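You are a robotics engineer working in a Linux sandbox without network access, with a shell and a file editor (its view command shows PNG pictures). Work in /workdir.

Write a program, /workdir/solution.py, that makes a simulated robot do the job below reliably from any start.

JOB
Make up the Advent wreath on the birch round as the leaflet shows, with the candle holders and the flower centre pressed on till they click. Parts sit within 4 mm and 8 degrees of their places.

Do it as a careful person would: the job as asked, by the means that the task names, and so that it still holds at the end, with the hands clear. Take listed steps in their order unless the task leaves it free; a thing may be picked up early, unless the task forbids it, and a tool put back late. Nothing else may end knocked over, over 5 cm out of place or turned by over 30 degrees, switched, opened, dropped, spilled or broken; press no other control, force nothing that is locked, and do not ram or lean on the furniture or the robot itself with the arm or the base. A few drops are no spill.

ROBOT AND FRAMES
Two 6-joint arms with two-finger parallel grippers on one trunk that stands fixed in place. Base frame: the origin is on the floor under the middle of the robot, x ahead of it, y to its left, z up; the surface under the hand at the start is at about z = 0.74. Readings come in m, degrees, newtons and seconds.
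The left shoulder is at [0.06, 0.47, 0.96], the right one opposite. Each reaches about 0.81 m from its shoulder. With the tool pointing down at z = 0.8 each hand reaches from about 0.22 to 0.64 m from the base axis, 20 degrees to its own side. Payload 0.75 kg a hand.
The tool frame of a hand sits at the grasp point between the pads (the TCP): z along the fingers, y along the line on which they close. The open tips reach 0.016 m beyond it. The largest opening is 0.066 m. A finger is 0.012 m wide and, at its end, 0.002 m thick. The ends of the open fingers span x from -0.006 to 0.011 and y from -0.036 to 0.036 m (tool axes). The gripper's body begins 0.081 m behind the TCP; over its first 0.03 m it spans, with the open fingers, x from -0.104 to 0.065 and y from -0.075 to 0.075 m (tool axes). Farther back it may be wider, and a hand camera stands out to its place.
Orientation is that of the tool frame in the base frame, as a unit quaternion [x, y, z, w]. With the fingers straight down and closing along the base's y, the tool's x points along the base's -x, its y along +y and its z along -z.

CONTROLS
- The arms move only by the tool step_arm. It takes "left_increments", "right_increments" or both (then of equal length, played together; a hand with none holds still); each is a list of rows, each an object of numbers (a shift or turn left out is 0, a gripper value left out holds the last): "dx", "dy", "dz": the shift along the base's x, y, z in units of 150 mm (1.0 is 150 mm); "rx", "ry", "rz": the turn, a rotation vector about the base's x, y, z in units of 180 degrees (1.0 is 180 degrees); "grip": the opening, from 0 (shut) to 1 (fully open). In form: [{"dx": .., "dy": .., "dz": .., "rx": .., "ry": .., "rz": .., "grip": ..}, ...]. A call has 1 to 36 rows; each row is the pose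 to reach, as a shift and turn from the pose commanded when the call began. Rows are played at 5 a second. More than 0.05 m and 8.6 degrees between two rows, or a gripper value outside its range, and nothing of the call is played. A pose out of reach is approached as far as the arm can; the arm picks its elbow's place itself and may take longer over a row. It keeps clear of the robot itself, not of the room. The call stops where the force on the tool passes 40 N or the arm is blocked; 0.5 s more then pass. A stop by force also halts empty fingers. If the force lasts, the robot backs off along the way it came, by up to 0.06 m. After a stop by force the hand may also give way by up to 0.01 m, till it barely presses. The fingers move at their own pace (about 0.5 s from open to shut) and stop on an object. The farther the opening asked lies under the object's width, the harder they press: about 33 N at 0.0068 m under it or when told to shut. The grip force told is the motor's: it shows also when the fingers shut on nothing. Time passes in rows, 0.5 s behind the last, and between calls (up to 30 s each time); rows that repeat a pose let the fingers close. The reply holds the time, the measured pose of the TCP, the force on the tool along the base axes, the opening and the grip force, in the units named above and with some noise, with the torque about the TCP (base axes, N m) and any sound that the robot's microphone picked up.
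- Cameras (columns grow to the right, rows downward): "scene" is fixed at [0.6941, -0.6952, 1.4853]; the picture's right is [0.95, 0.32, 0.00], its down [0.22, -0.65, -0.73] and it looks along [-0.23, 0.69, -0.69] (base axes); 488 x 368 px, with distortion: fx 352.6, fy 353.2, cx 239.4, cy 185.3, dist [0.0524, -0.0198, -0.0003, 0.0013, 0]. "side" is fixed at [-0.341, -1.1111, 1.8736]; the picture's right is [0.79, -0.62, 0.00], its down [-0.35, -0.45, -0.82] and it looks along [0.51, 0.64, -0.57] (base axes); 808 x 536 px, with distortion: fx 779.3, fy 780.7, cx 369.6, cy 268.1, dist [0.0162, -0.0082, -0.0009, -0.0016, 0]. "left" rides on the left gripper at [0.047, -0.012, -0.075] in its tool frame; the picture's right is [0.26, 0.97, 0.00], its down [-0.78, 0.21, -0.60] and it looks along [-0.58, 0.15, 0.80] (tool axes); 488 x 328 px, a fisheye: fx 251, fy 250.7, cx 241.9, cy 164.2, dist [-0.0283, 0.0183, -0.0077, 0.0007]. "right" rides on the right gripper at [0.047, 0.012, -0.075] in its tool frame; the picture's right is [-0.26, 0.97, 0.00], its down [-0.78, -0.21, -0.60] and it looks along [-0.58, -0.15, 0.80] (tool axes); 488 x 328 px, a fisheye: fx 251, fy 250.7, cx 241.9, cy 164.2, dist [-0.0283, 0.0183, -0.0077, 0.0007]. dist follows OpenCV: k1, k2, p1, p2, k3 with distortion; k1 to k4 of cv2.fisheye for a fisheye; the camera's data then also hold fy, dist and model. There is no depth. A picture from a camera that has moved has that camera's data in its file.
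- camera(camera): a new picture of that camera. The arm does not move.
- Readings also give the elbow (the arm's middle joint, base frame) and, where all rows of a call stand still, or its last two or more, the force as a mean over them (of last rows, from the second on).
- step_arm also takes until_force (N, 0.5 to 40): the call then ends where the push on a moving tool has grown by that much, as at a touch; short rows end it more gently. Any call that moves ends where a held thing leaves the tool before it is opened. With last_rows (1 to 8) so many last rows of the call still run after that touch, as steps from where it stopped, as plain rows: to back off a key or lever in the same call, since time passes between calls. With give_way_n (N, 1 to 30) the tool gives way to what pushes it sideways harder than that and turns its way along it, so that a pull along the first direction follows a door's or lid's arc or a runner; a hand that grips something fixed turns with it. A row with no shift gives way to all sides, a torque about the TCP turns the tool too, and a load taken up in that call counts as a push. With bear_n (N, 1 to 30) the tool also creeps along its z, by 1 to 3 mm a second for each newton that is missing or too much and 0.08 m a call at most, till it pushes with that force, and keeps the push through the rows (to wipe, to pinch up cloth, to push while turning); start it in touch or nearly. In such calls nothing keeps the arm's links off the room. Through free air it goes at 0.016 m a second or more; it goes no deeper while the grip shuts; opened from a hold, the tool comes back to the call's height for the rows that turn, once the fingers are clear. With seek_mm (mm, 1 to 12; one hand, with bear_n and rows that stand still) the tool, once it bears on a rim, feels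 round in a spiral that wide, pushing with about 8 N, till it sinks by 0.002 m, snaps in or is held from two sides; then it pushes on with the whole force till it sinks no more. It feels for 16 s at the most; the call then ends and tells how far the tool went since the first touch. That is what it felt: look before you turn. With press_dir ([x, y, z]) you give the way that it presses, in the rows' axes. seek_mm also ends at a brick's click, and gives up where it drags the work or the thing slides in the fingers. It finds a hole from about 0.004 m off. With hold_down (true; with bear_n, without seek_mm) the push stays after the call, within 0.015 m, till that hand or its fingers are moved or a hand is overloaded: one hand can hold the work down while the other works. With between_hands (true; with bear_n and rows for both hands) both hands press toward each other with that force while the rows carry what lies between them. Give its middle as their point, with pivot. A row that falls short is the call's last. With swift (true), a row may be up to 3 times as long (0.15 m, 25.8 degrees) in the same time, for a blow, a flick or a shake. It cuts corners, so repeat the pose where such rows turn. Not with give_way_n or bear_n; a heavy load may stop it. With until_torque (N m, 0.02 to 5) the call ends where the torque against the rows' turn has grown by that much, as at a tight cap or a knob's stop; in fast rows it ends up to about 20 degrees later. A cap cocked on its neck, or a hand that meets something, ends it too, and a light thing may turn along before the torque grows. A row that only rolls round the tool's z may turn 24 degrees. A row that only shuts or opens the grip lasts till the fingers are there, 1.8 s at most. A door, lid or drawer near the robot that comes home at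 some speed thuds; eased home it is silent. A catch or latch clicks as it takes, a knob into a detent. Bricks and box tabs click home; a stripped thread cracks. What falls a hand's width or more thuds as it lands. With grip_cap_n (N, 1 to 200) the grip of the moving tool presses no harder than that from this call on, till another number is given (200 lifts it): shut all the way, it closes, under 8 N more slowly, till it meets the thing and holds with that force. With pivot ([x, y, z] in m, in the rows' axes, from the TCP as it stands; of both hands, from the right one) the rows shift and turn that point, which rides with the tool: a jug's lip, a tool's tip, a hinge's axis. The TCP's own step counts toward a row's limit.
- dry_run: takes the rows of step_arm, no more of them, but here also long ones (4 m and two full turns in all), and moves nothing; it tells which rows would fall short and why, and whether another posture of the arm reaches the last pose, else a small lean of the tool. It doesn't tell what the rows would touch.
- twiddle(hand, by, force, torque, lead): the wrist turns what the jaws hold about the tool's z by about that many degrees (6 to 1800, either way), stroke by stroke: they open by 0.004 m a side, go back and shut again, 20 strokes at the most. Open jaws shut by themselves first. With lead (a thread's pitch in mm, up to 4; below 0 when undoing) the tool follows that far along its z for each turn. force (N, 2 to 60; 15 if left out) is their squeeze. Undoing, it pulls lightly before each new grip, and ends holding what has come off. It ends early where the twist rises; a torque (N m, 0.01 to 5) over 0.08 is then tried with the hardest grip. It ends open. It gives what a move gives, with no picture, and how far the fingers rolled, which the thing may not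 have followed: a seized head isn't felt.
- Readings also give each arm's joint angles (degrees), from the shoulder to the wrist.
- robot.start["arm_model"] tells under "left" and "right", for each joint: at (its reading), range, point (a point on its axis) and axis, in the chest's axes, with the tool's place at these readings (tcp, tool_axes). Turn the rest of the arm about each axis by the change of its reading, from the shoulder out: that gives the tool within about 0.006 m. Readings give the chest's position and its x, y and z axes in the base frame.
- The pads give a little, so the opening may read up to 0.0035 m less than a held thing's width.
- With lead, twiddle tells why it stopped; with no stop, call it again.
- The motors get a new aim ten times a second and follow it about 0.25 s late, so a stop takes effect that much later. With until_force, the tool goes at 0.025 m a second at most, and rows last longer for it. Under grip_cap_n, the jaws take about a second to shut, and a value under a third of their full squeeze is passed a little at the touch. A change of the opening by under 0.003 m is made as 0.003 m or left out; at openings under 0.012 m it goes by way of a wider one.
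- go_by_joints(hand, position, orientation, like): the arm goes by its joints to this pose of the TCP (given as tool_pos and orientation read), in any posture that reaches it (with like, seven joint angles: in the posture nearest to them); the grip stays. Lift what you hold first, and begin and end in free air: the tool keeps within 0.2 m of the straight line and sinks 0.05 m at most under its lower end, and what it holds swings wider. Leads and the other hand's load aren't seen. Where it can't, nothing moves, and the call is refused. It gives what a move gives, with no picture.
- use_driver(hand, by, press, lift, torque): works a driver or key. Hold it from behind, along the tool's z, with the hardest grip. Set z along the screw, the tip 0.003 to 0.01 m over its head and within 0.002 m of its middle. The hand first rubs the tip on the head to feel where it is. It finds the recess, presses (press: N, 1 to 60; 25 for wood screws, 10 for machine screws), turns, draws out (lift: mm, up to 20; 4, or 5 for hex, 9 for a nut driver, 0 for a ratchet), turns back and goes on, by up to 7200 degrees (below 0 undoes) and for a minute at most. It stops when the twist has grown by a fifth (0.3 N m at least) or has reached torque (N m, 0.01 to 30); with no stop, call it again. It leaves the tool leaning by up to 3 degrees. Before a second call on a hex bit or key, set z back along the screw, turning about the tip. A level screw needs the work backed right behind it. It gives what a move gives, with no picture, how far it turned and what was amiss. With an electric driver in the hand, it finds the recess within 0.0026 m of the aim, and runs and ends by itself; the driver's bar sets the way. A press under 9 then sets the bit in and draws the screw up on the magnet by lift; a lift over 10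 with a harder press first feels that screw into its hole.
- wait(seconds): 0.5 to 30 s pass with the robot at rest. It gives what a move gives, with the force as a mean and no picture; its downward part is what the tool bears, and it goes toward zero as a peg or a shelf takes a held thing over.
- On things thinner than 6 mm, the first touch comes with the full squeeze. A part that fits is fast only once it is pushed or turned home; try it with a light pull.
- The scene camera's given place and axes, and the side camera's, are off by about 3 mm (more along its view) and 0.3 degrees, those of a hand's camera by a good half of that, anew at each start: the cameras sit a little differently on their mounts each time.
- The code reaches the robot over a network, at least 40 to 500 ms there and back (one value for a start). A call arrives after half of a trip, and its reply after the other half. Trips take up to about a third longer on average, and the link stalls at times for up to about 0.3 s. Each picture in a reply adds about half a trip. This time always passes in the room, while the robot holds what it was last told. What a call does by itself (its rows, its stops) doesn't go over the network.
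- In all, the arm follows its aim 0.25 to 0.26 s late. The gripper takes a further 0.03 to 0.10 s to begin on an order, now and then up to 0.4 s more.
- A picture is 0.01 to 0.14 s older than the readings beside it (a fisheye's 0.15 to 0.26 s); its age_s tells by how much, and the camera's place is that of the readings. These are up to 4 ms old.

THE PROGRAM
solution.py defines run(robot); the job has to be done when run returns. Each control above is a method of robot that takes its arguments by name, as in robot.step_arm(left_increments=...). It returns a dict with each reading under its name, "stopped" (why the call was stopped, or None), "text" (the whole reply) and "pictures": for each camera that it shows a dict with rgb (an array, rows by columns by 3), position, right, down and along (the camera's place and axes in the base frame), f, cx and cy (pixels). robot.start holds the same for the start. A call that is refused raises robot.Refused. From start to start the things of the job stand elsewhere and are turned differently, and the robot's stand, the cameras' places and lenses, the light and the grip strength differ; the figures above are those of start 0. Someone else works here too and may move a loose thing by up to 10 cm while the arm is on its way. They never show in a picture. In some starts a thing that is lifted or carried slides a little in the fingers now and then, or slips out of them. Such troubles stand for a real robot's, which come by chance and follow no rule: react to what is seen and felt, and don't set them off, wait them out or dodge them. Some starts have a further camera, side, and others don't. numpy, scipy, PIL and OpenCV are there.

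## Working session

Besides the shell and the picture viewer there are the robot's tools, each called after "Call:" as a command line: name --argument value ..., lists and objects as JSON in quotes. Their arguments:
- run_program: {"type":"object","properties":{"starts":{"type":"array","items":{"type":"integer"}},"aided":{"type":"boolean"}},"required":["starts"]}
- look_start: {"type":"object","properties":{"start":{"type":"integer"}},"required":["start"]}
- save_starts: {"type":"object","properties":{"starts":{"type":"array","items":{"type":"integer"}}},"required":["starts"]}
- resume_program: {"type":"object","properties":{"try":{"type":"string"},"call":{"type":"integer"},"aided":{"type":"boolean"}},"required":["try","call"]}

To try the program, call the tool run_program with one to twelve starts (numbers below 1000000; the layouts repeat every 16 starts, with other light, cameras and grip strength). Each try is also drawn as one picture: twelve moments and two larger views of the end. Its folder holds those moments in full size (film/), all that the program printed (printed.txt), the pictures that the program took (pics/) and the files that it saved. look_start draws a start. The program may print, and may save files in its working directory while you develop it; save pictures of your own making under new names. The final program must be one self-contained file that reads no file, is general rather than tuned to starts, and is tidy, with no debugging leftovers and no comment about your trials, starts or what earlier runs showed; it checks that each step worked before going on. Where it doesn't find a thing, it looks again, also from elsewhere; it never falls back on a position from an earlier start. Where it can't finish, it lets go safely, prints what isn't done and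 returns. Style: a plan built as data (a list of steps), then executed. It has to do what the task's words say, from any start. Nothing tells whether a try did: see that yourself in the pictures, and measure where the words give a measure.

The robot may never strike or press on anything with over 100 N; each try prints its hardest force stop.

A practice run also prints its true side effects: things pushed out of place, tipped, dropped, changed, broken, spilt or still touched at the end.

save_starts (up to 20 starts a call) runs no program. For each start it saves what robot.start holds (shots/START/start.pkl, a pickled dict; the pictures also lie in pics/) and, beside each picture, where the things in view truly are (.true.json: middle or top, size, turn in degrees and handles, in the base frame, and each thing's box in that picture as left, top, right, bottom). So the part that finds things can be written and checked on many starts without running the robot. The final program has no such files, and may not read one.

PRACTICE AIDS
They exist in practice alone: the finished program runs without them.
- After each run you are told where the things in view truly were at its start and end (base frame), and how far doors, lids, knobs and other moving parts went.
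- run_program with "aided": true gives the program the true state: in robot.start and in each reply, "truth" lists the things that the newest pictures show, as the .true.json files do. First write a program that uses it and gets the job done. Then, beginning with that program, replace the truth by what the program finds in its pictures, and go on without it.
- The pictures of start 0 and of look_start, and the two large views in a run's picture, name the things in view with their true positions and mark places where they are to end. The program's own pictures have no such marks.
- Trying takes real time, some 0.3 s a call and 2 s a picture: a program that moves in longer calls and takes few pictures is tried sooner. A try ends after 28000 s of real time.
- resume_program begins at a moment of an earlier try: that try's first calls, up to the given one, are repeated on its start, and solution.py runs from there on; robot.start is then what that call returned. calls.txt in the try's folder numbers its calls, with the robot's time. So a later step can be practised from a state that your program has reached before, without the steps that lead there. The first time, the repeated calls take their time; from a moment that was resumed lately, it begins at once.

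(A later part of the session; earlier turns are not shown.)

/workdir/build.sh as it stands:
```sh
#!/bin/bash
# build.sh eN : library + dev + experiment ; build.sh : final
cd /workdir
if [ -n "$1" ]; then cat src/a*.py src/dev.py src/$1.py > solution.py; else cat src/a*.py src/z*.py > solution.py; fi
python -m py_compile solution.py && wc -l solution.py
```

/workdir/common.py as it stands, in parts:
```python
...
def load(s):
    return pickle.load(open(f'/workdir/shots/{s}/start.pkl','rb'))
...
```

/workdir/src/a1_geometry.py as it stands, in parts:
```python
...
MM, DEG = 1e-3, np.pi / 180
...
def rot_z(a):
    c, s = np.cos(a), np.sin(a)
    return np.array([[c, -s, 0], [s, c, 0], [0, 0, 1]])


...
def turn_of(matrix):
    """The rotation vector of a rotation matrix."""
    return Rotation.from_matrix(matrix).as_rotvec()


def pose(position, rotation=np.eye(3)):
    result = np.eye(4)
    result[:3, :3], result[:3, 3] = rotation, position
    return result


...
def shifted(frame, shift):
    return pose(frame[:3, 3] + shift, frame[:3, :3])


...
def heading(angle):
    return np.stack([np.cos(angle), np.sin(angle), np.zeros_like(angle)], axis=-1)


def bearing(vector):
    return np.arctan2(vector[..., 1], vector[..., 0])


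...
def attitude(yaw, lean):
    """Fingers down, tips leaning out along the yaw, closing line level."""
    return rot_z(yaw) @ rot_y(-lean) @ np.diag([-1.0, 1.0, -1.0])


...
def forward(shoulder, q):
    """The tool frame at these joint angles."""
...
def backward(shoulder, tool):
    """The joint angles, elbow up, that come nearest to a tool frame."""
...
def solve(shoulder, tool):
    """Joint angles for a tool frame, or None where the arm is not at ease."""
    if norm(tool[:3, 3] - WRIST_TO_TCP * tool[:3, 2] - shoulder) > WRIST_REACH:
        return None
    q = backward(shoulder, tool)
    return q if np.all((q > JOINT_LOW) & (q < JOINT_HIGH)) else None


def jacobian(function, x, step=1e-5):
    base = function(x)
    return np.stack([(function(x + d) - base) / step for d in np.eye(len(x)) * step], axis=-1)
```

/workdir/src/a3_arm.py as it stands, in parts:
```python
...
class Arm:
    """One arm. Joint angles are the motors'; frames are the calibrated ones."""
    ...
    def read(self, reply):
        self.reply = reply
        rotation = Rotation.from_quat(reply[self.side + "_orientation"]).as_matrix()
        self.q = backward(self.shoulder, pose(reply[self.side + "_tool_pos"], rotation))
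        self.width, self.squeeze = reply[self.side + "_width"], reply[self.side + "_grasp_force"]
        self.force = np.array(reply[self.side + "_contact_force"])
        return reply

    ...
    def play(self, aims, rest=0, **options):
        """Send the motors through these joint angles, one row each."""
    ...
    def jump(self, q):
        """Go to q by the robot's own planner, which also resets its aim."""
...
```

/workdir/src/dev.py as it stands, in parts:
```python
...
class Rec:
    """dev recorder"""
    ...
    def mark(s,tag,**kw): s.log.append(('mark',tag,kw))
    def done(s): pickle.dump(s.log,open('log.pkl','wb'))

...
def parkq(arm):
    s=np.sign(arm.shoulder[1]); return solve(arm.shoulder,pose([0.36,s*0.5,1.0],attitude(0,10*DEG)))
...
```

View /workdir/runs/005_start2/film.png

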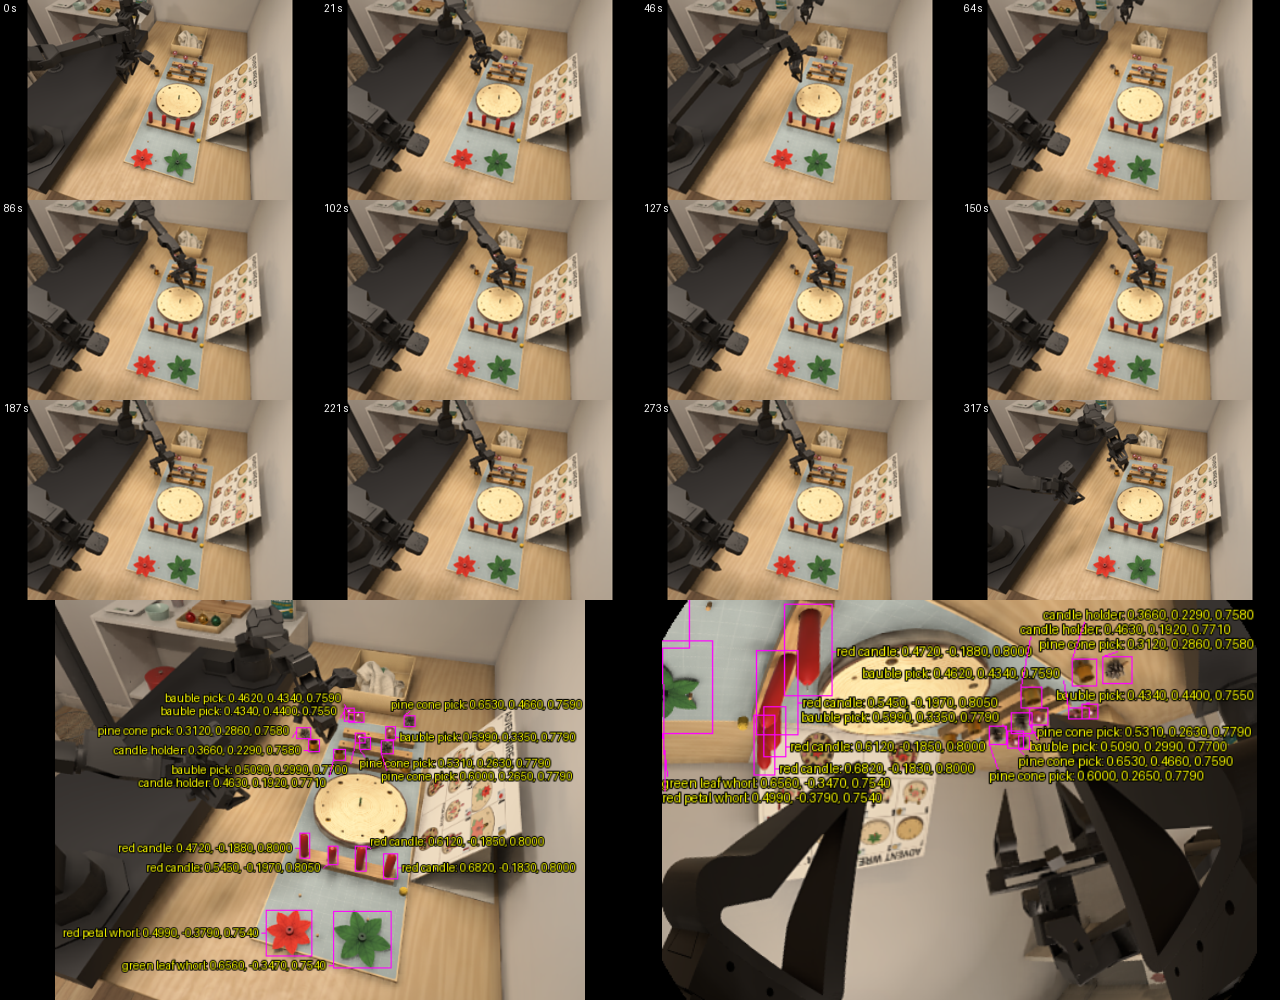

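```bash
cd /workdir && cat > lib.py <<'E'
import glob,pickle
for f in sorted(glob.glob('/workdir/src/a*.py')): exec(open(f).read())
from common import save
np.set_printoptions(precision=2,suppress=True,linewidth=220)
def getlog(d):
    L=pickle.load(open(f'/workdir/runs/{d}/log.pkl','rb'))
    for n,k,e in L:
        if n=='camera':
            for p in e['pictures'].values(): p['rgb']=cv2.imdecode(p['rgb'],1)
    return L
def sheet(ims,n):
    ims=list(ims)
    while len(ims)%n: ims.append(np.zeros_like(ims[0]))
    return np.vstack([np.hstack(ims[i:i+n]) for i in range(0,len(ims),n)])
E
cat > t13.py <<'E'
from lib import *
L=getlog('005_start2'); last=None
for i,(n,k,e) in enumerate(L):
    if n=='mark': continue
    if n=='camera':
        t=[(x['name'][:6],x['centre']) for x in e.get('truth',[]) if x['name'].startswith(('red candle'))][:2]
        print(i,k,e.get('time'),t)
    elif i<45 or i>len(L)-25: print(i,n,e['time'],e['left_tool_pos'],e['left_contact_force'],e['right_tool_pos'],e['right_contact_force'])
E
python t13.py
```

```text
0 go_by_joints 2.1 [0.3612, 0.499, 0.9924] [6.5, 0.6, 1.1] [0.3377, -0.1026, 1.0059] [0.3, -0.1, -0.5]
1 go_by_joints 4.2 [0.3603, 0.4994, 0.9919] [6.2, -0.4, 1.4] [0.3606, -0.4992, 0.9923] [6.2, 0.5, 0.4]
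2 step_arm 8.5 [0.4467, 0.1672, 0.9162] [-4.7, 5.0, 1.7] [0.3597, -0.4999, 0.9915] [4.7, 0.2, -0.1]
3 {'camera': 'left'} None [('red ca', [0.455, -0.16, 0.8]), ('red ca', [0.525, -0.16, 0.8])]
4 step_arm 12.2 [0.5961, 0.2037, 0.915] [-13.5, 3.9, -1.1] [0.3594, -0.5, 0.9914] [3.8, 0.4, 1.1]
5 {'camera': 'left'} None [('red ca', [0.455, -0.16, 0.8]), ('red ca', [0.525, -0.16, 0.8])]
6 step_arm 15.3 [0.5281, 0.1784, 0.9172] [8.3, -3.3, 0.1] [0.3592, -0.5, 0.9915] [3.4, -0.1, 0.8]
7 {'camera': 'left'} None [('red ca', [0.455, -0.16, 0.8]), ('red ca', [0.525, -0.16, 0.8])]
8 step_arm 18.3 [0.5193, 0.108, 0.8644] [9.3, -6.7, -1.5] [0.3591, -0.4999, 0.9918] [3.9, -0.6, 0.3]
9 {'camera': 'left'} None [('red ca', [0.455, -0.16, 0.8]), ('red ca', [0.525, -0.16, 0.8])]
10 step_arm 21.1 [0.4389, 0.0932, 0.9131] [-0.3, 0.8, -3.8] [0.359, -0.4999, 0.9919] [3.5, -0.1, -1.2]
11 {'camera': 'left'} None [('red ca', [0.455, -0.16, 0.8]), ('red ca', [0.525, -0.16, 0.8])]
12 step_arm 24.0 [0.4966, 0.0494, 0.8857] [-9.7, 12.1, -1.0] [0.359, -0.4999, 0.992] [2.4, 0.1, -0.9]
13 {'camera': 'left'} None [('red ca', [0.455, -0.16, 0.8]), ('red ca', [0.525, -0.16, 0.8])]
14 step_arm 26.4 [0.411, 0.0186, 0.8919] [5.9, -12.1, -1.3] [0.3589, -0.4999, 0.9922] [1.7, 0.5, 0.0]
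15 {'camera': 'left'} None [('red ca', [0.455, -0.16, 0.8]), ('red ca', [0.525, -0.16, 0.8])]
16 step_arm 29.0 [0.4288, 0.0936, 0.8235] [4.7, -6.0, -2.5] [0.3589, -0.5, 0.9923] [2.0, 0.2, -0.8]
17 {'camera': 'left'} None [('red ca', [0.455, -0.16, 0.8]), ('red ca', [0.525, -0.16, 0.8])]
18 step_arm 35.8 [0.3631, 0.4991, 0.9918] [6.5, 1.1, 0.7] [0.359, -0.5002, 0.9926] [1.3, 0.2, -0.4]
19 step_arm 40.9 [0.3618, 0.4991, 0.9912] [5.5, -0.4, -0.5] [0.4598, -0.0727, 0.9139] [-4.7, -4.6, -0.1]
20 {'camera': 'right'} None [('red ca', [0.455, -0.16, 0.8]), ('red ca', [0.525, -0.16, 0.8])]
21 step_arm 43.5 [0.3613, 0.4992, 0.9912] [4.2, 0.4, 0.4] [0.4143, -0.0049, 0.9152] [-2.7, -8.2, -0.2]
22 {'camera': 'right'} None [('red ca', [0.455, -0.16, 0.8]), ('red ca', [0.525, -0.16, 0.8])]
23 step_arm 46.0 [0.3611, 0.4991, 0.9912] [3.4, 0.3, -0.1] [0.4557, 0.0109, 0.948] [-7.8, -10.4, -2.6]
24 {'camera': 'right'} None [('red ca', [0.455, -0.16, 0.8]), ('red ca', [0.525, -0.16, 0.8])]
25 step_arm 48.1 [0.3609, 0.4991, 0.9912] [3.2, 0.4, -1.4] [0.4041, -0.0075, 0.8763] [6.5, 9.1, -0.3]
26 {'camera': 'right'} None [('red ca', [0.455, -0.16, 0.8]), ('red ca', [0.525, -0.16, 0.8])]
27 step_arm 51.9 [0.3606, 0.4992, 0.9914] [3.2, -0.8, -0.2] [0.5308, -0.1094, 0.8983] [-9.1, -4.9, -1.5]
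28 {'camera': 'right'} None [('red ca', [0.455, -0.16, 0.8]), ('red ca', [0.525, -0.16, 0.8])]
29 step_arm 53.9 [0.3603, 0.4993, 0.9916] [2.4, -0.3, -0.7] [0.532, -0.1, 0.8926] [6.5, 4.3, -1.7]
30 {'camera': 'right'} None [('red ca', [0.455, -0.16, 0.8]), ('red ca', [0.525, -0.16, 0.8])]
31 step_arm 57.2 [0.3602, 0.4993, 0.9918] [2.5, -0.4, -0.2] [0.4847, -0.0468, 0.8069] [4.2, 3.1, -0.7]
32 {'camera': 'right'} None [('red ca', [0.455, -0.16, 0.8]), ('red ca', [0.525, -0.16, 0.8])]
33 step_arm 63.8 [0.36, 0.4993, 0.9922] [2.5, -0.8, -0.4] [0.3613, -0.4983, 0.9921] [5.1, -1.5, 0.2]
36 step_arm 66.8 [0.4278, 0.3893, 0.9038] [1.7, 0.2, 3.0] [0.3606, -0.4983, 0.9917] [4.4, -0.8, 0.8]
37 {'camera': 'left'} None [('red ca', [0.472, -0.188, 0.8]), ('red ca', [0.545, -0.197, 0.805])]
38 wait 68.2 [0.4274, 0.3893, 0.9034] [0.9, 0.5, 2.0] [0.3603, -0.4984, 0.9916] [3.4, -0.9, -0.4]
39 {'camera': 'left'} None [('red ca', [0.472, -0.188, 0.8]), ('red ca', [0.545, -0.197, 0.805])]
40 wait 69.6 [0.427, 0.3892, 0.903] [0.0, 1.6, 2.2] [0.3601, -0.4984, 0.9916] [4.0, 0.6, -0.4]
41 {'camera': 'left'} None [('red ca', [0.472, -0.188, 0.8]), ('red ca', [0.545, -0.197, 0.805])]
42 wait 71.0 [0.4267, 0.3892, 0.9027] [0.3, -0.3, 2.1] [0.3599, -0.4984, 0.9919] [2.9, 0.5, -0.2]
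43 step_arm 75.3 [0.5987, 0.0854, 0.8595] [-7.9, 5.8, 1.2] [0.3595, -0.4986, 0.9919] [4.5, -0.3, -1.5]
455 step_arm 281.4 [0.4467, 0.1523, 0.858] [-1.9, 2.0, -1.0] [0.3582, -0.4994, 0.9952] [0.2, -0.2, -1.2]
457 step_arm 283.1 [0.4468, 0.1513, 0.8585] [-0.6, -0.1, -0.3] [0.3582, -0.4994, 0.9952] [-0.1, 0.7, 0.3]
459 step_arm 284.9 [0.4483, 0.1503, 0.8593] [0.4, -1.0, -0.6] [0.3582, -0.4994, 0.9952] [-0.1, -0.3, 0.4]
461 step_arm 289.9 [0.3613, 0.4988, 0.9923] [4.9, 0.4, 1.1] [0.3582, -0.4994, 0.9952] [0.0, 0.4, -0.9]
462 step_arm 294.6 [0.3603, 0.499, 0.9917] [3.9, 0.6, 0.3] [0.3303, -0.1997, 0.9894] [3.7, 2.9, 0.7]
463 step_arm 299.6 [0.4388, 0.0624, 0.961] [-7.3, 8.3, -2.8] [0.3298, -0.1996, 0.9894] [2.4, 3.0, 0.3]
465 {'camera': 'right'} None [('red ca', [0.472, -0.188, 0.8]), ('red ca', [0.545, -0.197, 0.805])]
466 step_arm 302.3 [0.4392, 0.0614, 0.9626] [-6.0, 7.2, -1.6] [0.3296, -0.1998, 0.9894] [2.4, 2.4, 0.6]
468 {'camera': 'right'} None [('red ca', [0.472, -0.188, 0.8]), ('red ca', [0.545, -0.197, 0.805])]
469 step_arm 306.9 [0.4381, 0.0583, 0.9482] [7.0, -8.4, 2.3] [0.3293, -0.2, 0.9894] [2.0, 1.8, -0.7]
471 {'camera': 'right'} None [('red ca', [0.472, -0.188, 0.8]), ('red ca', [0.545, -0.197, 0.805])]
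472 step_arm 311.2 [0.441, 0.0617, 0.945] [4.5, -6.5, -1.1] [0.3291, -0.2004, 0.9895] [2.0, 2.1, -0.5]
474 {'camera': 'right'} None [('red ca', [0.472, -0.188, 0.8]), ('red ca', [0.545, -0.197, 0.805])]
475 step_arm 316.4 [0.4394, 0.0596, 0.9632] [-4.6, 4.8, -2.0] [0.329, -0.2006, 0.9897] [1.6, 0.3, -0.6]
477 {'camera': 'right'} None [('red ca', [0.472, -0.188, 0.8]), ('red ca', [0.545, -0.197, 0.805])]
```

```bash
cd /workdir
cat > t14.py <<'E'
from lib import *
for d in ('005_start0','005_start2'):
    L=getlog(d); cur=None; S=[]
    for i,(n,k,e) in enumerate(L):
        if n=='mark' and k in('stair','stroke'): cur=(k,e['j'],[]); S.append(cur)
        if n=='mark' and k=='aim': cur[2].append((e['aim'],e['q'],L[i-1][2]))
    sh=np.array([.06,.47,.96])
    for k,j,D in S[:4] if d[-1]=='2' else S:
        a=np.array([x[0][j] for x in D])/DEG;q=np.array([x[1][j] for x in D])/DEG
        print(d,k,j,' '.join('%.2f'%v for v in ((q-a[0]) if k=='stair' else (q-a))))
    # stiffness
    D=[x for s in S for x in s[2]]; T=[];E=[]
    for aim,q,r in D:
        def f(x):
            F=forward(sh,x); return np.r_[F[:3,3],turn_of(F[:3,:3]@forward(sh,q)[:3,:3].T)]
        J=jacobian(f,q); T.append(J.T@np.r_[r['left_contact_force'],r['left_wrist_torque']]); E.append(q-aim)
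    T=np.array(T);E=np.array(E)
    for j in range(6):
        for part in (slice(0,len(T)//2),slice(len(T)//2,None)):
            c=np.polyfit(E[part,j],T[part,j],1); print(j,'K %.0f sag %.2f res %.2f range'%(c[0],-c[1]/c[0]/DEG,np.std(T[part,j]-np.polyval(c,E[part,j]))),E[part,j].min()/DEG,E[part,j].max()/DEG,T[part,j].min(),T[part,j].max())
E
python t14.py
```

```text
005_start0 stair 2 0.62 0.69 0.62 0.45 0.29 0.18 -0.19 -0.31 -0.64 -0.62 -0.69 -0.87 -1.00 -1.47 -1.50 -1.57 -1.61 -1.84 -1.85 -1.80 -1.82 -1.49 -1.58 -1.26 -1.08 -0.98 -0.91 -0.82 -0.46 -0.39 -0.21 -0.17 -0.07 0.03 0.08 0.33 0.38 0.50 1.10 1.06 1.17 1.31 1.41
005_start0 stroke 2 0.09 0.16 0.05 0.20 0.32 -0.29 0.24 -0.23
005_start0 stair 4 -0.12 0.03 0.03 0.03 0.05 0.07 -0.18 -1.19 -1.19 -1.19 -1.18 -1.34 -1.33 -2.30 -2.35 -2.30 -2.36 -2.32 -2.28 -2.26 -2.26 -2.29 -1.68 -1.50 -1.50 -1.31 -1.44 -1.31 -0.67 -0.61 -0.78 -0.34 -0.27 -0.27 0.38 0.23 0.23 0.27 0.44 0.46 1.38 1.18 1.16
005_start0 stroke 4 -0.19 -0.21 -0.29 0.05 -0.38 0.10 0.02 -0.11
005_start0 stair 2 -0.26 -0.19 -0.15 -0.19 -0.22 -0.35 -0.46 -0.71 -0.87 -0.87 -0.92 -1.19 -1.24 -1.43 -1.49 -1.61 -1.92 -1.90 -1.97 -1.90 -1.89 -1.94 -1.84 -1.58 -1.45 -1.31 -1.06 -1.05 -0.85 -0.67 -0.59 -0.35 -0.21 -0.05 0.17 0.13 0.50 0.66 0.78 0.97 0.99 1.03 1.29
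005_start0 stroke 2 -0.51 -0.45 -0.21 -0.31 -0.38 -0.35 -0.37 -0.15
005_start0 stair 4 0.43 0.39 0.03 0.07 0.08 -0.40 -0.51 -0.74 -0.70 -1.01 -1.15 -1.15 -1.42 -1.39 -1.59 -2.22 -2.22 -2.20 -2.17 -2.17 -2.00 -2.00 -2.00 -1.79 -1.82 -0.76 -0.76 -0.76 -0.76 -0.66 -0.66 -0.67 -0.20 -0.24 -0.27 0.63 0.66 0.68 0.90 0.93 0.93 1.24 1.24
005_start0 stroke 4 -0.08 -0.47 0.02 -0.18 0.17 -0.12 0.28 0.21
0 K 44 sag -0.12 res 0.31 range -0.09773135220508143 0.2050889377340095 -0.7210764378946468 1.215706927754293
0 K 65 sag -0.02 res 0.29 range -0.1726590185617944 0.1120971226906818 -0.6764027344331355 0.7289196662352393
1 K -22 sag 0.36 res 0.70 range 0.45555298844993836 1.2796558255613313 -1.6886923322332228 1.1233735396591311
1 K 60 sag 1.37 res 0.49 range 1.212408406055939 2.4945631425757933 -0.8576626088658476 1.8347999713139662
2 K 177 sag 0.38 res 1.00 range -0.29360766666567106 0.9323019020086707 -2.070194215354736 2.6072913105302122
2 K 201 sag 0.20 res 0.64 range -0.5128679195206723 0.6356312870410971 -2.099369987958157 1.6798951732414868
3 K -1 sag 0.79 res 0.05 range -0.347966737583545 0.7000643343103674 -0.12219796159774131 0.20303959850232098
3 K 3 sag 0.10 res 0.07 range -0.2760490240840225 0.7711220527463803 -0.153886247927723 0.1509994142604411
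4 K 85 sag -0.05 res 0.58 range -0.48904123466868804 0.8234088596998806 -0.9688251931055675 1.528817167809546
4 K 58 sag 0.36 res 0.40 range -0.47383272197503096 0.6847955619740124 -1.0501485457308093 0.6766065828661074
5 K 0 sag 0.64 res 0.03 range -0.7777440936045932 0.331540847712656 -0.05783066005495625 0.05765911870242789
5 K -2 sag 0.01 res 0.02 range -0.9032915044485319 0.4531968209518685 -0.048658866525732265 0.0720744323918576
005_start2 stair 2 0.37 0.07 -0.19 -0.13 -0.50 -0.47 -0.61 -0.64 -0.67 -0.65 -0.86 -0.74 -1.05 -1.21 -1.36 -1.67 -1.90 -2.02 -1.99 -1.98 -1.85 -1.81 -1.34 -1.33 -1.33 -1.38 -0.71 -0.89 -0.82 -0.41 -0.36 -0.47 -0.49 0.01 0.18 0.26 0.31 0.43 0.85 1.01 0.99 1.15 1.85
005_start2 stroke 2 0.73 -0.53 -0.35 -0.35 -0.34 -0.32 -0.45 0.72
005_start2 stair 4 -0.26 -0.27 -0.25 -0.28 -0.04 0.02 -0.83 -0.86 -0.86 -1.21 -1.24 -1.43 -1.46 -1.46 -2.34 -2.40 -2.40 -2.40 -2.37 -2.38 -2.42 -1.60 -1.65 -1.61 -1.57 -1.52 -1.49 -1.54 -0.92 -0.88 -0.89 -0.50 -0.51 0.17 0.22 0.22 0.26 0.52 0.55 0.53 0.55 0.96 0.92
005_start2 stroke 4 0.22 0.03 0.00 -0.20 0.00 -0.23 0.28 0.24
0 K 27 sag -0.04 res 0.33 range -0.09154846194103519 0.3556364758999714 -0.7245009479637461 0.9297109790905872
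0 K -29 sag -0.03 res 0.28 range -0.18283847576904355 0.06412697529996321 -0.611934776775992 0.6519016085513394
1 K -39 sag 0.67 res 0.75 range 0.5638684191803445 1.3312675416616395 -1.932124679454355 1.5165577676227942
1 K 38 sag 1.12 res 0.51 range 1.1988713094312065 2.5169117903785074 -0.6029534772705999 2.007525560201517
2 K 85 sag 0.31 res 1.30 range -0.5255138758962121 0.9143162747004583 -2.1365675343321593 2.621026908382585
2 K 163 sag 0.13 res 0.77 range -0.656643685400381 0.5767756149716718 -2.0952499455307545 2.058215615746906
3 K 0 sag -3.21 res 0.05 range -0.8974761645350139 0.7260604700341222 -0.11231374618235863 0.17880413994633748
3 K 0 sag 0.50 res 0.06 range -0.37122123897239184 0.9031588112495409 -0.14540042466596234 0.17247940881068038
4 K 65 sag 0.03 res 0.66 range -0.6384764635059419 0.7664367878822929 -0.9904924412750856 1.5199576690661687
4 K 45 sag 0.52 res 0.45 range -0.4473646839650028 0.7585807430289008 -1.2703451977349767 0.6722802896331758
5 K 0 sag 0.06 res 0.03 range -0.705141955824382 0.9415920371799843 -0.08033796623786008 0.05622934775397671
5 K 0 sag 0.65 res 0.02 range -1.127210661718641 0.5871417248758913 -0.06039685049438101 0.04638849746250605
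```

```bash
cd /workdir && cat > t15.py <<'E'
from lib import *
L=getlog('005_start2'); cur=None; S=[]
for i,(n,k,e) in enumerate(L):
    if n=='mark' and k in('stair','stroke'): cur=(k,e['j'],[]); S.append(cur)
    if n=='mark' and k=='aim': cur[2].append((e['aim'],e['q'],L[i-1][2]))
sh=np.array([.06,.47,.96])
for k,j,D in (S[2],S[1]):
  a0=D[0][0]; print(a0/DEG)
  for aim,q,r in D[:34]:
    def f(x):
        F=forward(sh,x); return np.r_[F[:3,3],turn_of(F[:3,:3]@forward(sh,q)[:3,:3].T)]
    J=jacobian(f,q); t=J.T@np.r_[r['left_contact_force'],r['left_wrist_torque']]
    print(r['time'],'%.2f'%((aim-a0)[j]/DEG),(q-a0)/DEG,t,(forward(sh,q)-forward(sh,aim))[:3,3]/MM)
print(r['text'])
E
python t15.py
```

```text
[-35.84  45.61 -25.33   0.    29.72  -0.  ]
128.0 0.00 [ 0.01  1.16  0.76 -0.36 -0.26  0.45] [ 0.28 -0.74 -1.13  0.03 -0.53 -0.  ] [ -4.2   2.4 -18.3]
128.9 -0.15 [ 0.02  1.15  0.79 -0.37 -0.27  0.46] [-0.21  0.2   0.27 -0.03  0.13  0.01] [ -4.52   2.73 -18.64]
129.8 -0.30 [ 0.01  1.16  0.76 -0.36 -0.25  0.45] [ 0.04  0.4   1.43  0.01  0.8  -0.  ] [ -4.85   2.87 -18.87]
130.6 -0.45 [ 0.04  1.11  0.7  -0.55 -0.28  0.61] [ 0.21  0.62  1.96  0.04  1.08 -0.  ] [ -4.77   2.9  -18.21]
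131.5 -0.60 [ 0.05  1.17  0.49 -0.28 -0.04  0.66] [-0.34  0.64  0.5  -0.08  0.28 -0.02] [ -4.59   3.43 -18.25]
132.4 -0.75 [-0.01  1.24  0.39  0.08  0.02  0.23] [ 0.36  0.02  0.06  0.02  0.13 -0.02] [ -4.81   3.47 -18.79]
133.3 -0.90 [-0.    1.14  0.56  0.08 -0.83  0.2 ] [ 0.17 -0.42 -0.79 -0.04 -0.35 -0.05] [ -3.74   2.8  -17.44]
134.2 -1.05 [-0.01  1.13  0.6   0.09 -0.86  0.19] [-0.22 -0.71 -1.04 -0.06 -0.44 -0.02] [ -4.16   3.03 -17.88]
135.1 -1.20 [-0.01  1.13  0.6   0.09 -0.86  0.19] [-0.21  0.73  1.97 -0.07  1.11 -0.04] [ -4.47   3.26 -18.22]
135.9 -1.35 [-0.02  1.18  0.52 -0.57 -1.21  0.56] [ 0.17 -0.66 -0.63  0.06 -0.19  0.03] [ -4.49   1.79 -17.77]
136.8 -1.50 [ 0.01  1.18  0.53 -0.9  -1.24  0.94] [0.32 0.01 0.09 0.06 0.12 0.01] [ -4.91   1.82 -18.11]
137.7 -1.65 [ 0.03  1.21  0.42  0.24 -1.43 -0.3 ] [-0.03 -1.08 -1.54  0.03 -0.71  0.04] [ -3.23   3.25 -17.66]
138.6 -1.80 [ 0.02  1.2   0.46  0.25 -1.46 -0.32] [ 0.34 -0.4  -0.43 -0.   -0.18 -0.04] [ -3.64   3.48 -18.11]
139.5 -1.95 [ 0.02  1.2   0.46  0.25 -1.46 -0.32] [-0.56 -0.61 -0.44 -0.09 -0.14  0.  ] [ -3.96   3.7  -18.46]
140.3 -2.10 [ 0.01  1.21  0.6   0.52 -2.34 -0.57] [ 0.43 -1.02 -1.75  0.03 -0.83 -0.03] [ -2.77   3.13 -17.91]
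141.3 -2.25 [-0.01  1.19  0.68  0.54 -2.4  -0.6 ] [ 0.19  0.18  0.39  0.02  0.24 -0.  ] [ -3.29   3.36 -18.46]
142.1 -2.40 [-0.01  1.19  0.68  0.54 -2.4  -0.6 ] [ 0.28 -0.13  0.08  0.04  0.07  0.  ] [ -3.6    3.58 -18.81]
143.0 -2.40 [-0.01  1.19  0.68  0.54 -2.4  -0.6 ] [ 0.45  0.06  0.16  0.05  0.09 -0.01] [ -3.6    3.58 -18.81]
143.9 -2.25 [-0.01  1.19  0.65  0.55 -2.37 -0.61] [-0.27  0.46  0.23 -0.05  0.03 -0.01] [ -3.29   3.26 -18.36]
144.8 -2.10 [-0.01  1.2   0.65  0.55 -2.38 -0.61] [ 0.14 -0.36 -1.29  0.02 -0.69 -0.01] [ -2.97   3.03 -18.11]
145.7 -1.95 [-0.01  1.18  0.72  0.54 -2.42 -0.61] [-0.72 -0.47 -1.14 -0.06 -0.58  0.03] [ -2.76   2.9  -17.86]
146.5 -1.80 [-0.    1.19  0.67 -0.56 -1.6   0.74] [-0.33  0.75  1.88 -0.01  1.    0.03] [ -5.04   2.48 -19.11]
147.4 -1.65 [ 0.04  1.19  0.68 -0.77 -1.65  0.81] [-0.15 -0.04  1.11  0.02  0.72  0.04] [ -4.53   2.35 -18.66]
148.3 -1.50 [ 0.05  1.19  0.64 -0.77 -1.61  0.82] [-0.21  0.33  1.08 -0.    0.6   0.03] [ -4.11   2.12 -18.11]
149.2 -1.35 [ 0.06  1.21  0.57 -0.79 -1.57  0.84] [-0.1  -0.55 -0.65 -0.06 -0.3  -0.04] [ -3.59   1.89 -17.67]
150.1 -1.20 [ 0.    1.19  0.69  0.53 -1.52 -0.69] [-0.32  0.55  1.27 -0.03  0.63  0.01] [ -2.97   3.26 -18.12]
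150.9 -1.05 [-0.01  1.2   0.67  0.54 -1.49 -0.71] [-0.45  0.07  0.25 -0.07  0.12 -0.  ] [ -2.66   2.93 -17.68]
151.8 -0.90 [ 0.    1.22  0.7   0.45 -1.54 -0.52] [ 0.11 -1.12 -1.81 -0.01 -0.86 -0.02] [ -2.44   2.7  -17.74]
152.8 -0.75 [ 0.04  1.22  0.62  0.07 -0.92 -0.25] [0.05 0.9  1.77 0.08 0.89 0.06] [ -3.31   3.07 -18.29]
153.7 -0.60 [ 0.03  1.21  0.64  0.1  -0.88 -0.31] [0.56 0.33 0.31 0.12 0.14 0.03] [ -3.09   2.93 -17.95]
154.6 -0.45 [ 0.03  1.22  0.64  0.1  -0.89 -0.31] [-0.33  0.34  0.15 -0.05  0.05  0.  ] [ -2.77   2.7  -17.71]
155.5 -0.30 [-0.01  1.28  0.47  0.12 -0.5   0.12] [-0.16  0.1   0.36 -0.05  0.13 -0.03] [ -3.05   2.27 -17.77]
156.4 -0.15 [-0.01  1.27  0.49  0.11 -0.51  0.14] [ 0.1  -0.3   0.13  0.02  0.06  0.01] [ -2.72   2.13 -17.44]
157.2 0.00 [ 0.02  1.18  0.32 -0.37  0.17  0.47] [-0.55  0.96  2.07 -0.1   1.12 -0.03] [ -3.4   2.  -16.3]
[-35.84  45.61 -25.31   0.    29.72  -0.  ]
115.4 0.00 [-0.    1.08  0.73  0.17 -0.32 -0.2 ] [-0.38 -1.11 -1.87 -0.08 -0.98 -0.03] [ -3.36   2.77 -17.02]
117.0 0.44 [-0.03  1.1  -0.09  0.45  0.37 -0.39] [ 0.93 -1.01 -1.59  0.18 -0.93  0.03] [-0.15  0.61 -9.89]
118.7 -0.37 [-0.03  1.06 -0.72  0.23  0.22 -0.55] [ 0.14 -0.84 -1.53 -0.01 -0.81 -0.02] [ -0.59   0.43 -10.35]
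120.4 0.44 [-0.01  1.17  0.08  0.08  0.22  0.01] [-0.55 -1.5  -1.67 -0.08 -0.69 -0.01] [ -0.76   0.61 -11.5 ]
122.1 -0.20 [-0.05  1.13 -0.54  0.14  0.11 -0.12] [ 0.41 -0.81 -0.79  0.09 -0.44  0.02] [ -0.68   0.09 -10.95]
123.7 -0.09 [-0.05  1.15 -0.41 -0.03  0.06 -0.16] [ 0.01 -1.93 -1.86 -0.04 -0.78 -0.03] [ -0.88  -0.2  -11.15]
125.4 0.32 [-0.02  1.18 -0.13 -0.25  0.25  0.23] [ 0.14 -1.13 -1.34  0.05 -0.6   0.03] [ -0.9   -0.16 -11.06]
127.1 -0.10 [ 0.    1.19  0.62 -0.35 -0.16  0.44] [-0.05 -0.85 -1.77  0.01 -0.9   0.  ] [ -4.33   2.44 -18.55]
time: 127.1
left_tool_pos: [0.596, 0.0822, 0.8521]
left_orientation: [0.292, 0.898, -0.102, 0.312]
left_contact_force: [5.2, -3.9, 0.5]
left_wrist_torque: [0.13, 0.13, 0.02]
left_width: 0.0661
left_grasp_force: 0.0
left_joint angles: [35.8, 46.9, 0.0, 65.2, 0.4, 29.6, -0.5]
left_elbow: [0.2711, 0.318, 1.122]
right_tool_pos: [0.3583, -0.4991, 0.9942]
right_orientation: [-0.002, 0.997, 0.001, 0.078]
right_contact_force: [1.2, -0.8, -0.1]
right_wrist_torque: [-0.01, 0.02, -0.02]
right_width: 0.0661
right_grasp_force: 0.0
right_joint angles: [-6.3, -15.4, 0.0, 119.6, 1.2, 66.9, -7.0]
right_elbow: [0.0381, -0.4681, 1.2649]
left joints allow a turn about the tool's z of: [170.0, -170.0]
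chest position: [0.0002, -0.0, 0.96]
chest axes: [[1.0, 0.0, 0.0], [0.0, 1.0, 0.0], [0.0, 0.0, 1.0]]
```

```bash
cd /workdir && cat > src/e5.py <<'E'

def run(robot):
    r=Rec(robot)
    try: main(r)
    finally: r.done()
def main(r):
    L,R=Arm(r,'left'),Arm(r,'right'); R.jump(parkq(R))
    p=np.array([.56,.1,.93]); q=solve(L.shoulder,pose(p,attitude(bearing(p-L.shoulder),38*DEG)))
    L.jump(q); E=np.eye(6)*DEG
    def note(): r.mark('aim',aim=L.aim.copy(),q=L.q.copy())
    r.mark('stair',j='still')
    for k in range(10): L.play([q]); note()
    r.mark('stair',j='long')
    for k in range(4): L.play([q]*8); note()
    r.mark('stair',j='shoulder')
    for k in range(22): L.play([L.aim+E[1]*.12]); note()
    r.mark('stair',j='waist')
    for k in range(14): L.play([L.aim+E[0]*.06]); note()
    r.mark('stair',j='down')
    for k in range(16): L.play([backward(L.shoulder,shifted(forward(L.shoulder,L.aim),[0,0,-.0007]))]); note()
    r.mark('stair',j='radial')
    for k in range(16): L.play([backward(L.shoulder,shifted(forward(L.shoulder,L.aim),-.0005*heading(q[0])))]); note()
    r.mark('stair',j='jumpwrist')
    for k in range(14): L.jump(L.aim+E[4]*.15); note()
E
./build.sh e5; cat > t15.py <<'E'
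from lib import *
import sys
L=getlog(sys.argv[1]); cur=None; S=[]
for i,(n,k,e) in enumerate(L):
    if n=='mark' and k in('stair','stroke'): cur=(k,e['j'],[]); S.append(cur)
    if n=='mark' and k=='aim': cur[2].append((e['aim'],e['q'],L[i-1][2]))
sh=np.array([.06,.47,.96])
for k,j,D in S:
  a0=D[0][0]; print(j,a0/DEG); Rz=rot_z(a0[0])
  for aim,q,r in D:
    print(r['time'],(q-aim)/DEG,np.round((forward(sh,q)-forward(sh,aim))[:3,3]@Rz/MM,1),np.round(np.array(r['left_contact_force'])@Rz))
E
```

```text
506 solution.py
```

Call:
run_program --starts '[2]'

```text
start 2: the program ran to its end; ended at 94 s after 98 calls; force stops 0; side effects: none; picture: runs/006_start2/film.png
truly, at the start (base frame, m): red candle middle [0.455, -0.16, 0.8], turned -90.0 degrees; pine cone pick middle [0.312, 0.286, 0.758], turned -90.0 degrees; bauble pick middle [0.436, 0.448, 0.775], turned 3.0 degrees; red candle middle [0.525, -0.16, 0.8], turned -90.0 degrees; pine cone pick middle [0.525, 0.29, 0.779], turned -86.0 degrees; bauble pick middle [0.504, 0.326, 0.77], turned 8.0 degrees; red candle middle [0.595, -0.16, 0.8], turned -90.0 degrees; pine cone pick middle [0.619, 0.448, 0.775], turned -56.0 degrees; bauble pick middle [0.595, 0.36, 0.779], turned -90.0 degrees; red candle middle [0.665, -0.16, 0.8], turned -90.0 degrees; pine cone pick middle [0.594, 0.29, 0.779], turned 96.0 degrees; bauble pick middle [0.52, 0.415, 0.775], turned -168.0 degrees; green leaf whorl middle [0.635, -0.324, 0.754], turned -2.0 degrees; red petal whorl middle [0.477, -0.351, 0.754], turned 141.0 degrees; candle holder middle [0.455, 0.22, 0.771], turned -90.0 degrees; candle holder middle [0.366, 0.229, 0.758], turned 54.0 degrees
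truly, at the end (base frame, m): red candle middle [0.455, -0.16, 0.8], turned -90.0 degrees; pine cone pick middle [0.312, 0.286, 0.758], turned -90.0 degrees; bauble pick middle [0.436, 0.448, 0.775], turned 3.0 degrees; red candle middle [0.525, -0.16, 0.8], turned -90.0 degrees; pine cone pick middle [0.525, 0.29, 0.779], turned -86.0 degrees; bauble pick middle [0.504, 0.326, 0.77], turned 8.0 degrees; red candle middle [0.595, -0.16, 0.8], turned -90.0 degrees; pine cone pick middle [0.619, 0.448, 0.775], turned -56.0 degrees; bauble pick middle [0.595, 0.36, 0.779], turned -90.0 degrees; red candle middle [0.665, -0.16, 0.8], turned -90.0 degrees; pine cone pick middle [0.594, 0.29, 0.779], turned 96.0 degrees; bauble pick middle [0.52, 0.415, 0.775], turned -168.0 degrees; green leaf whorl middle [0.635, -0.324, 0.754], turned -2.0 degrees; red petal whorl middle [0.477, -0.351, 0.754], turned 141.0 degrees; candle holder middle [0.455, 0.22, 0.771], turned -90.0 degrees; candle holder middle [0.366, 0.229, 0.758], turned 54.0 degrees
```

```bash
cd /workdir && python t15.py $(ls runs | tail -1)
```

```text
still [-36.5   32.93 -15.12  -0.    34.18   0.  ]
5.0 [-0.18  0.38  0.12  0.05  0.4  -0.07] [-1.9 -1.9 -5.8] [-1.  0.  3.]
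5.9 [-0.17  0.39  0.16  0.04  0.35 -0.06] [-1.9 -1.8 -6.1] [-0. -1.  2.]
6.8 [-0.16  0.4   0.17  0.02  0.32 -0.03] [-1.9 -1.6 -6.3] [-0. -0.  2.]
7.6 [-0.13  0.45  0.1  -0.06  0.45  0.04] [-2.  -1.6 -6.6] [-1. -0.  2.]
8.5 [-0.12  0.46  0.14 -0.07  0.41  0.06] [-2.  -1.5 -6.8] [-0. -1.  3.]
9.4 [-0.12  0.48  0.16 -0.07  0.36  0.06] [-2.  -1.5 -7.1] [-1. -0.  2.]
10.2 [-0.12  0.49  0.18 -0.07  0.33  0.06] [-2.  -1.5 -7.3] [-0. -1.  2.]
11.2 [-0.11  0.5   0.23 -0.08  0.28  0.08] [-2.1 -1.4 -7.6] [-1.  0.  2.]
12.0 [-0.14  0.53  0.22  0.15  0.32 -0.14] [-2.2 -1.2 -8. ] [-2. -0.  2.]
12.9 [-0.14  0.6   0.11  0.14  0.46 -0.24] [-2.1 -1.2 -8.2] [-1.  0.  1.]
long [-36.5   32.93 -15.12  -0.    34.18   0.  ]
15.2 [-0.1   0.59  0.16  0.1   0.42 -0.18] [-2.2 -0.9 -8.4] [-1.  0.  1.]
17.4 [-0.09  0.6   0.21  0.09  0.35 -0.17] [-2.3 -0.8 -8.8] [-1.  0.  1.]
19.7 [-0.09  0.68  0.18  0.09  0.3  -0.16] [-2.  -0.8 -9.3] [-1. -1.  1.]
22.0 [-0.08  0.7   0.23  0.08  0.23 -0.14] [-2.1 -0.7 -9.7] [-1. -0.  1.]
shoulder [-36.5   33.05 -15.12  -0.    34.18   0.  ]
22.9 [-0.08  0.55  0.32  0.03  0.19 -0.  ] [-2.3 -0.9 -8.6] [2. 0. 2.]
23.8 [-0.05  0.45  0.34 -0.15 -0.02  0.18] [-1.7 -0.9 -7.2] [0. 1. 2.]
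24.6 [-0.09  0.36  0.32  0.2  -0.11 -0.2 ] [-1.3 -0.6 -5.9] [ 0. -0.  2.]
25.5 [-0.08  0.27  0.32  0.13 -0.04 -0.15] [-1.5 -0.7 -5.1] [4. 0. 2.]
26.4 [-0.1   0.15  0.43  0.11 -0.11 -0.07] [-1.7 -0.9 -4.5] [1. 0. 2.]
27.3 [-0.07  0.18  0.44 -0.42 -0.13  0.29] [-1.7 -1.6 -4.8] [-4. -1.  0.]
28.1 [-0.07  0.3   0.28 -0.27  0.05  0.05] [-1.6 -1.3 -5.4] [-3. -0.  1.]
29.1 [-0.06  0.19  0.33 -0.28 -0.01  0.06] [-1.6 -1.2 -4.4] [-1.  1.  2.]
29.9 [-0.08  0.42  0.5   0.07  0.1   0.12] [-2.9 -0.8 -8.2] [-8. -0.  0.]
30.9 [-0.06  0.49  0.34  0.11  0.31  0.13] [-2.8 -0.4 -8.3] [-7. -1.  1.]
31.7 [-0.04  0.41  0.35 -0.03  0.02  0.35] [-2.  -0.5 -7. ] [ 1. -0.  2.]
32.6 [-0.07  0.25  0.58 -0.06 -0.31  0.22] [-2.  -0.9 -6.1] [-3. -1.  1.]
33.5 [-0.08  0.26  0.42 -0.24  0.03  0.33] [-2.2 -1.3 -5.8] [-4.  0.  0.]
34.3 [-0.06  0.18  0.53 -0.26 -0.12  0.36] [-2.2 -1.1 -5.4] [-2. -1.  1.]
35.2 [-0.05  0.14  0.39 -0.31  0.07  0.37] [-2.1 -1.1 -4.4] [2. 0. 2.]
36.1 [-0.02  0.02  0.51 -0.49 -0.21  0.55] [-1.8 -1.2 -3.3] [3. 1. 3.]
37.0 [-0.02  0.24  0.68 -0.04  0.1  -0.24] [-3.7 -0.3 -7.5] [-6. -0. -1.]
37.8 [-0.06  0.16  0.61  0.18  0.16 -0.41] [-3.5 -0.2 -6.3] [-2. -1.  2.]
38.7 [-0.07  0.09  0.56  0.19  0.16 -0.43] [-3.2 -0.3 -5.2] [-2. -0.  2.]
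39.6 [-0.07  0.08  0.52  0.19  0.09 -0.44] [-2.8 -0.4 -4.7] [-2. -0.  3.]
40.5 [-0.08 -0.    0.68  0.25 -0.25 -0.45] [-2.5 -0.4 -4.2] [1. 1. 1.]
41.4 [-0.08  0.15  0.47  0.32 -0.03 -0.53] [-2.3 -0.2 -4.8] [-1. -0.  2.]
waist [-36.44  35.57 -15.12  -0.    34.18   0.  ]
42.2 [-0.16  0.16  0.53  0.35 -0.1  -0.57] [-2.4 -1.1 -5.2] [ 1. -1.  4.]
43.1 [-0.21  0.18  0.58  0.34 -0.17 -0.56] [-2.4 -1.6 -5.6] [-0. -0.  3.]
44.0 [-0.24  0.26  0.55  0.19 -0.11 -0.31] [-2.6 -2.3 -6.4] [-2. -1.  2.]
44.8 [-0.29  0.26  0.59  0.18 -0.15 -0.3 ] [-2.6 -2.8 -6.6] [-1. -1.  2.]
45.7 [-0.26  0.26  0.68 -0.12 -0.4   0.15] [-2.4 -3.  -6.7] [ 2. -0.  2.]
46.6 [-0.17  0.24  0.78 -0.27 -0.47  0.4 ] [-2.6 -2.3 -7. ] [-1. -0.  1.]
47.5 [-0.25  0.31  0.62 -0.05 -0.23  0.08] [-2.6 -2.8 -7.2] [-2.  0.  0.]
48.3 [-0.29  0.34  0.63  0.38 -0.09 -0.45] [-3.1 -2.4 -7.9] [-8.  1.  0.]
49.2 [-0.34  0.37  0.57  0.36 -0.05 -0.43] [-2.9 -2.9 -7.8] [-6. -0.  0.]
50.1 [-0.29  0.39  0.56  0.26 -0.07 -0.26] [-2.9 -2.7 -8. ] [-5. -1.  1.]
51.0 [-0.32  0.39  0.57  0.46 -0.04 -0.47] [-3.  -2.5 -8. ] [-4. -1.  1.]
51.9 [-0.37  0.41  0.54  0.46 -0.04 -0.46] [-2.9 -3.1 -8.1] [-5.  0. -0.]
52.7 [-0.2   0.4   0.56 -0.01 -0.08  0.19] [-2.8 -2.3 -8.1] [-4. -1.  1.]
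53.6 [-0.18  0.41  0.59 -0.09 -0.12  0.33] [-2.9 -2.2 -8.3] [-4. -0.  2.]
down [-35.66  35.63 -15.06  -0.    34.08   0.  ]
54.5 [-0.21  0.4   0.48  0.18  0.03  0.  ] [-2.8 -2.  -7.7] [-5. -0.  1.]
55.3 [-0.2   0.35  0.42  0.17  0.13  0.03] [-2.8 -1.8 -7. ] [-3. -0.  1.]
56.2 [-0.16  0.39  0.38  0.07  0.15  0.24] [-2.7 -1.6 -7.1] [-4.  0.  2.]
57.1 [-0.15  0.35  0.33  0.06  0.24  0.26] [-2.6 -1.5 -6.5] [-3.  0.  1.]
58.0 [-0.14  0.36  0.22  0.05  0.34  0.27] [-2.4 -1.4 -6.1] [-2. -1.  2.]
58.9 [-0.11  0.31  0.2  -0.05  0.26  0.26] [-2.  -1.3 -5.3] [-0. -1.  2.]
59.8 [-0.1   0.32  0.16 -0.06  0.28  0.27] [-2.  -1.2 -5.2] [-2. -1.  2.]
60.6 [-0.11  0.24  0.2   0.01  0.22  0.22] [-1.9 -1.2 -4.5] [ 1. -0.  3.]
61.5 [-0.1   0.26  0.17  0.    0.23  0.23] [-1.8 -1.1 -4.5] [2. 0. 2.]
62.4 [-0.1   0.21  0.2   0.    0.25  0.23] [-1.9 -1.1 -4.2] [ 0. -1.  3.]
63.3 [-0.08  0.27  0.08 -0.03  0.32  0.28] [-1.6 -0.9 -4.1] [ 1. -0.  2.]
64.2 [-0.07  0.22  0.11 -0.03  0.34  0.28] [-1.8 -0.8 -3.8] [-0. -1.  3.]
65.2 [-0.05  0.18  0.25 -0.12  0.1   0.25] [-1.7 -0.8 -3.8] [ 1. -1.  2.]
66.1 [-0.06  0.34  0.21 -0.09  0.19 -0.05] [-2.  -0.9 -5.5] [-2. -0.  2.]
67.0 [-0.07  0.5   0.02 -0.02  0.46 -0.1 ] [-2.  -0.8 -6.5] [-4.  0.  1.]
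67.8 [-0.07  0.47 -0.02 -0.02  0.53 -0.1 ] [-2.  -0.8 -6. ] [-1. -0.  2.]
radial [-35.66  36.32 -14.17  -0.    32.49   0.  ]
68.7 [-0.07  0.58 -0.18 -0.02  0.58 -0.1 ] [-1.5 -0.8 -6.2] [-2. -1.  2.]
69.6 [-0.07  0.71 -0.37  0.04  0.54 -0.14] [-0.6 -0.7 -6.2] [2. 0. 3.]
70.5 [-0.08  0.77 -0.35  0.11  0.34 -0.2 ] [-0.3 -0.6 -6.7] [ 3. -0.  2.]
71.3 [-0.1   0.94 -0.43  0.22  0.53 -0.33] [-0.6 -0.6 -8.3] [ 4. -1.  2.]
72.2 [-0.09  1.02 -0.48  0.22  0.51 -0.33] [-0.4 -0.6 -8.7] [4. 0. 1.]
73.1 [-0.08  1.11 -0.59  0.2   0.53 -0.3 ] [-0.  -0.5 -9. ] [2. 0. 1.]
74.0 [-0.06  1.25 -0.51  0.05  0.51 -0.17] [ -0.6  -0.5 -11. ] [5. 0. 2.]
75.0 [-0.1   1.31 -0.27  0.19  0.49 -0.35] [ -1.8  -0.7 -13.2] [5. 0. 2.]
75.9 [-0.09  1.43 -0.33  0.06  0.54 -0.13] [ -1.8  -0.9 -14.2] [ 4. -0.  1.]
76.8 [-0.07  1.5   0.04  0.06  0.39 -0.04] [ -3.4  -0.6 -17.1] [6. 1. 0.]
77.7 [-0.07  1.58 -0.04  0.07  0.39 -0.05] [ -3.1  -0.7 -17.4] [6. 0. 1.]
78.5 [-0.07  1.65 -0.15  0.07  0.43 -0.04] [ -2.7  -0.6 -17.5] [ 5. -0. -0.]
79.4 [-0.03  1.76  0.02 -0.04  0.26  0.07] [ -3.3  -0.4 -19.4] [ 8.  0. -0.]
80.3 [-0.04  1.84 -0.12 -0.03  0.31  0.06] [ -2.8  -0.5 -19.5] [ 4.  0. -0.]
81.2 [-0.07  1.91 -0.06  0.07  0.43 -0.05] [ -3.6  -0.6 -20.8] [ 7. -0.  0.]
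82.0 [-0.07  1.99 -0.18  0.07  0.46 -0.05] [ -3.2  -0.6 -20.9] [6. 0. 0.]
jumpwrist [-35.65  34.9  -11.61  -0.02  31.49   0.02]
82.9 [-0.02  2.05  0.1  -0.09  0.21  0.07] [ -4.1  -0.4 -22.9] [ 7.  0. -0.]
83.8 [-0.05  1.98  0.28  0.06 -0.15 -0.17] [ -3.8  -0.4 -22.6] [ 8.  0. -0.]
84.6 [-0.08  1.95  0.28 -0.07  0.32 -0.03] [ -5.2  -0.9 -23.2] [-2. -1. -1.]
85.5 [-0.03  1.93  0.28 -0.31  0.15  0.19] [ -4.6  -0.9 -22.7] [ 1. -1. -0.]
86.4 [-0.02  1.94  0.25 -0.32  0.03  0.2 ] [ -4.1  -0.8 -22.3] [ 7. -0. -0.]
87.2 [-0.07  1.96  0.2   0.32 -0.1  -0.18] [ -3.6  -0.1 -22. ] [ 3.  0. -1.]
88.1 [-0.07  1.93  0.25  0.32 -0.25 -0.18] [ -3.3  -0.1 -21.6] [ 3.  0. -1.]
89.0 [-0.02  1.91  0.25  0.1  -0.05 -0.01] [ -3.9  -0.  -21.8] [ 2.  0. -2.]
89.8 [-0.03  1.89  0.26  0.12 -0.19 -0.04] [ -3.5  -0.1 -21.4] [ 3.  1. -1.]
90.8 [ 0.01  1.85  0.33 -0.3  -0.18  0.41] [ -3.8  -0.4 -21.4] [ 3. -0. -1.]
91.6 [-0.04  1.84  0.31 -0.06 -0.27  0.19] [ -3.5  -0.5 -21. ] [ 1. -0. -2.]
92.5 [ 0.03  1.82  0.36 -0.64 -0.3   0.65] [ -3.6  -0.9 -21. ] [ 3. -0. -0.]
93.4 [ 0.04  1.78  0.43 -0.65 -0.48  0.67] [ -3.4  -0.8 -20.7] [ 5.  1. -1.]
94.3 [-0.    1.78  0.45 -0.42 -0.61  0.47] [ -3.1  -0.8 -20.6] [ 5. -1. -0.]
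```

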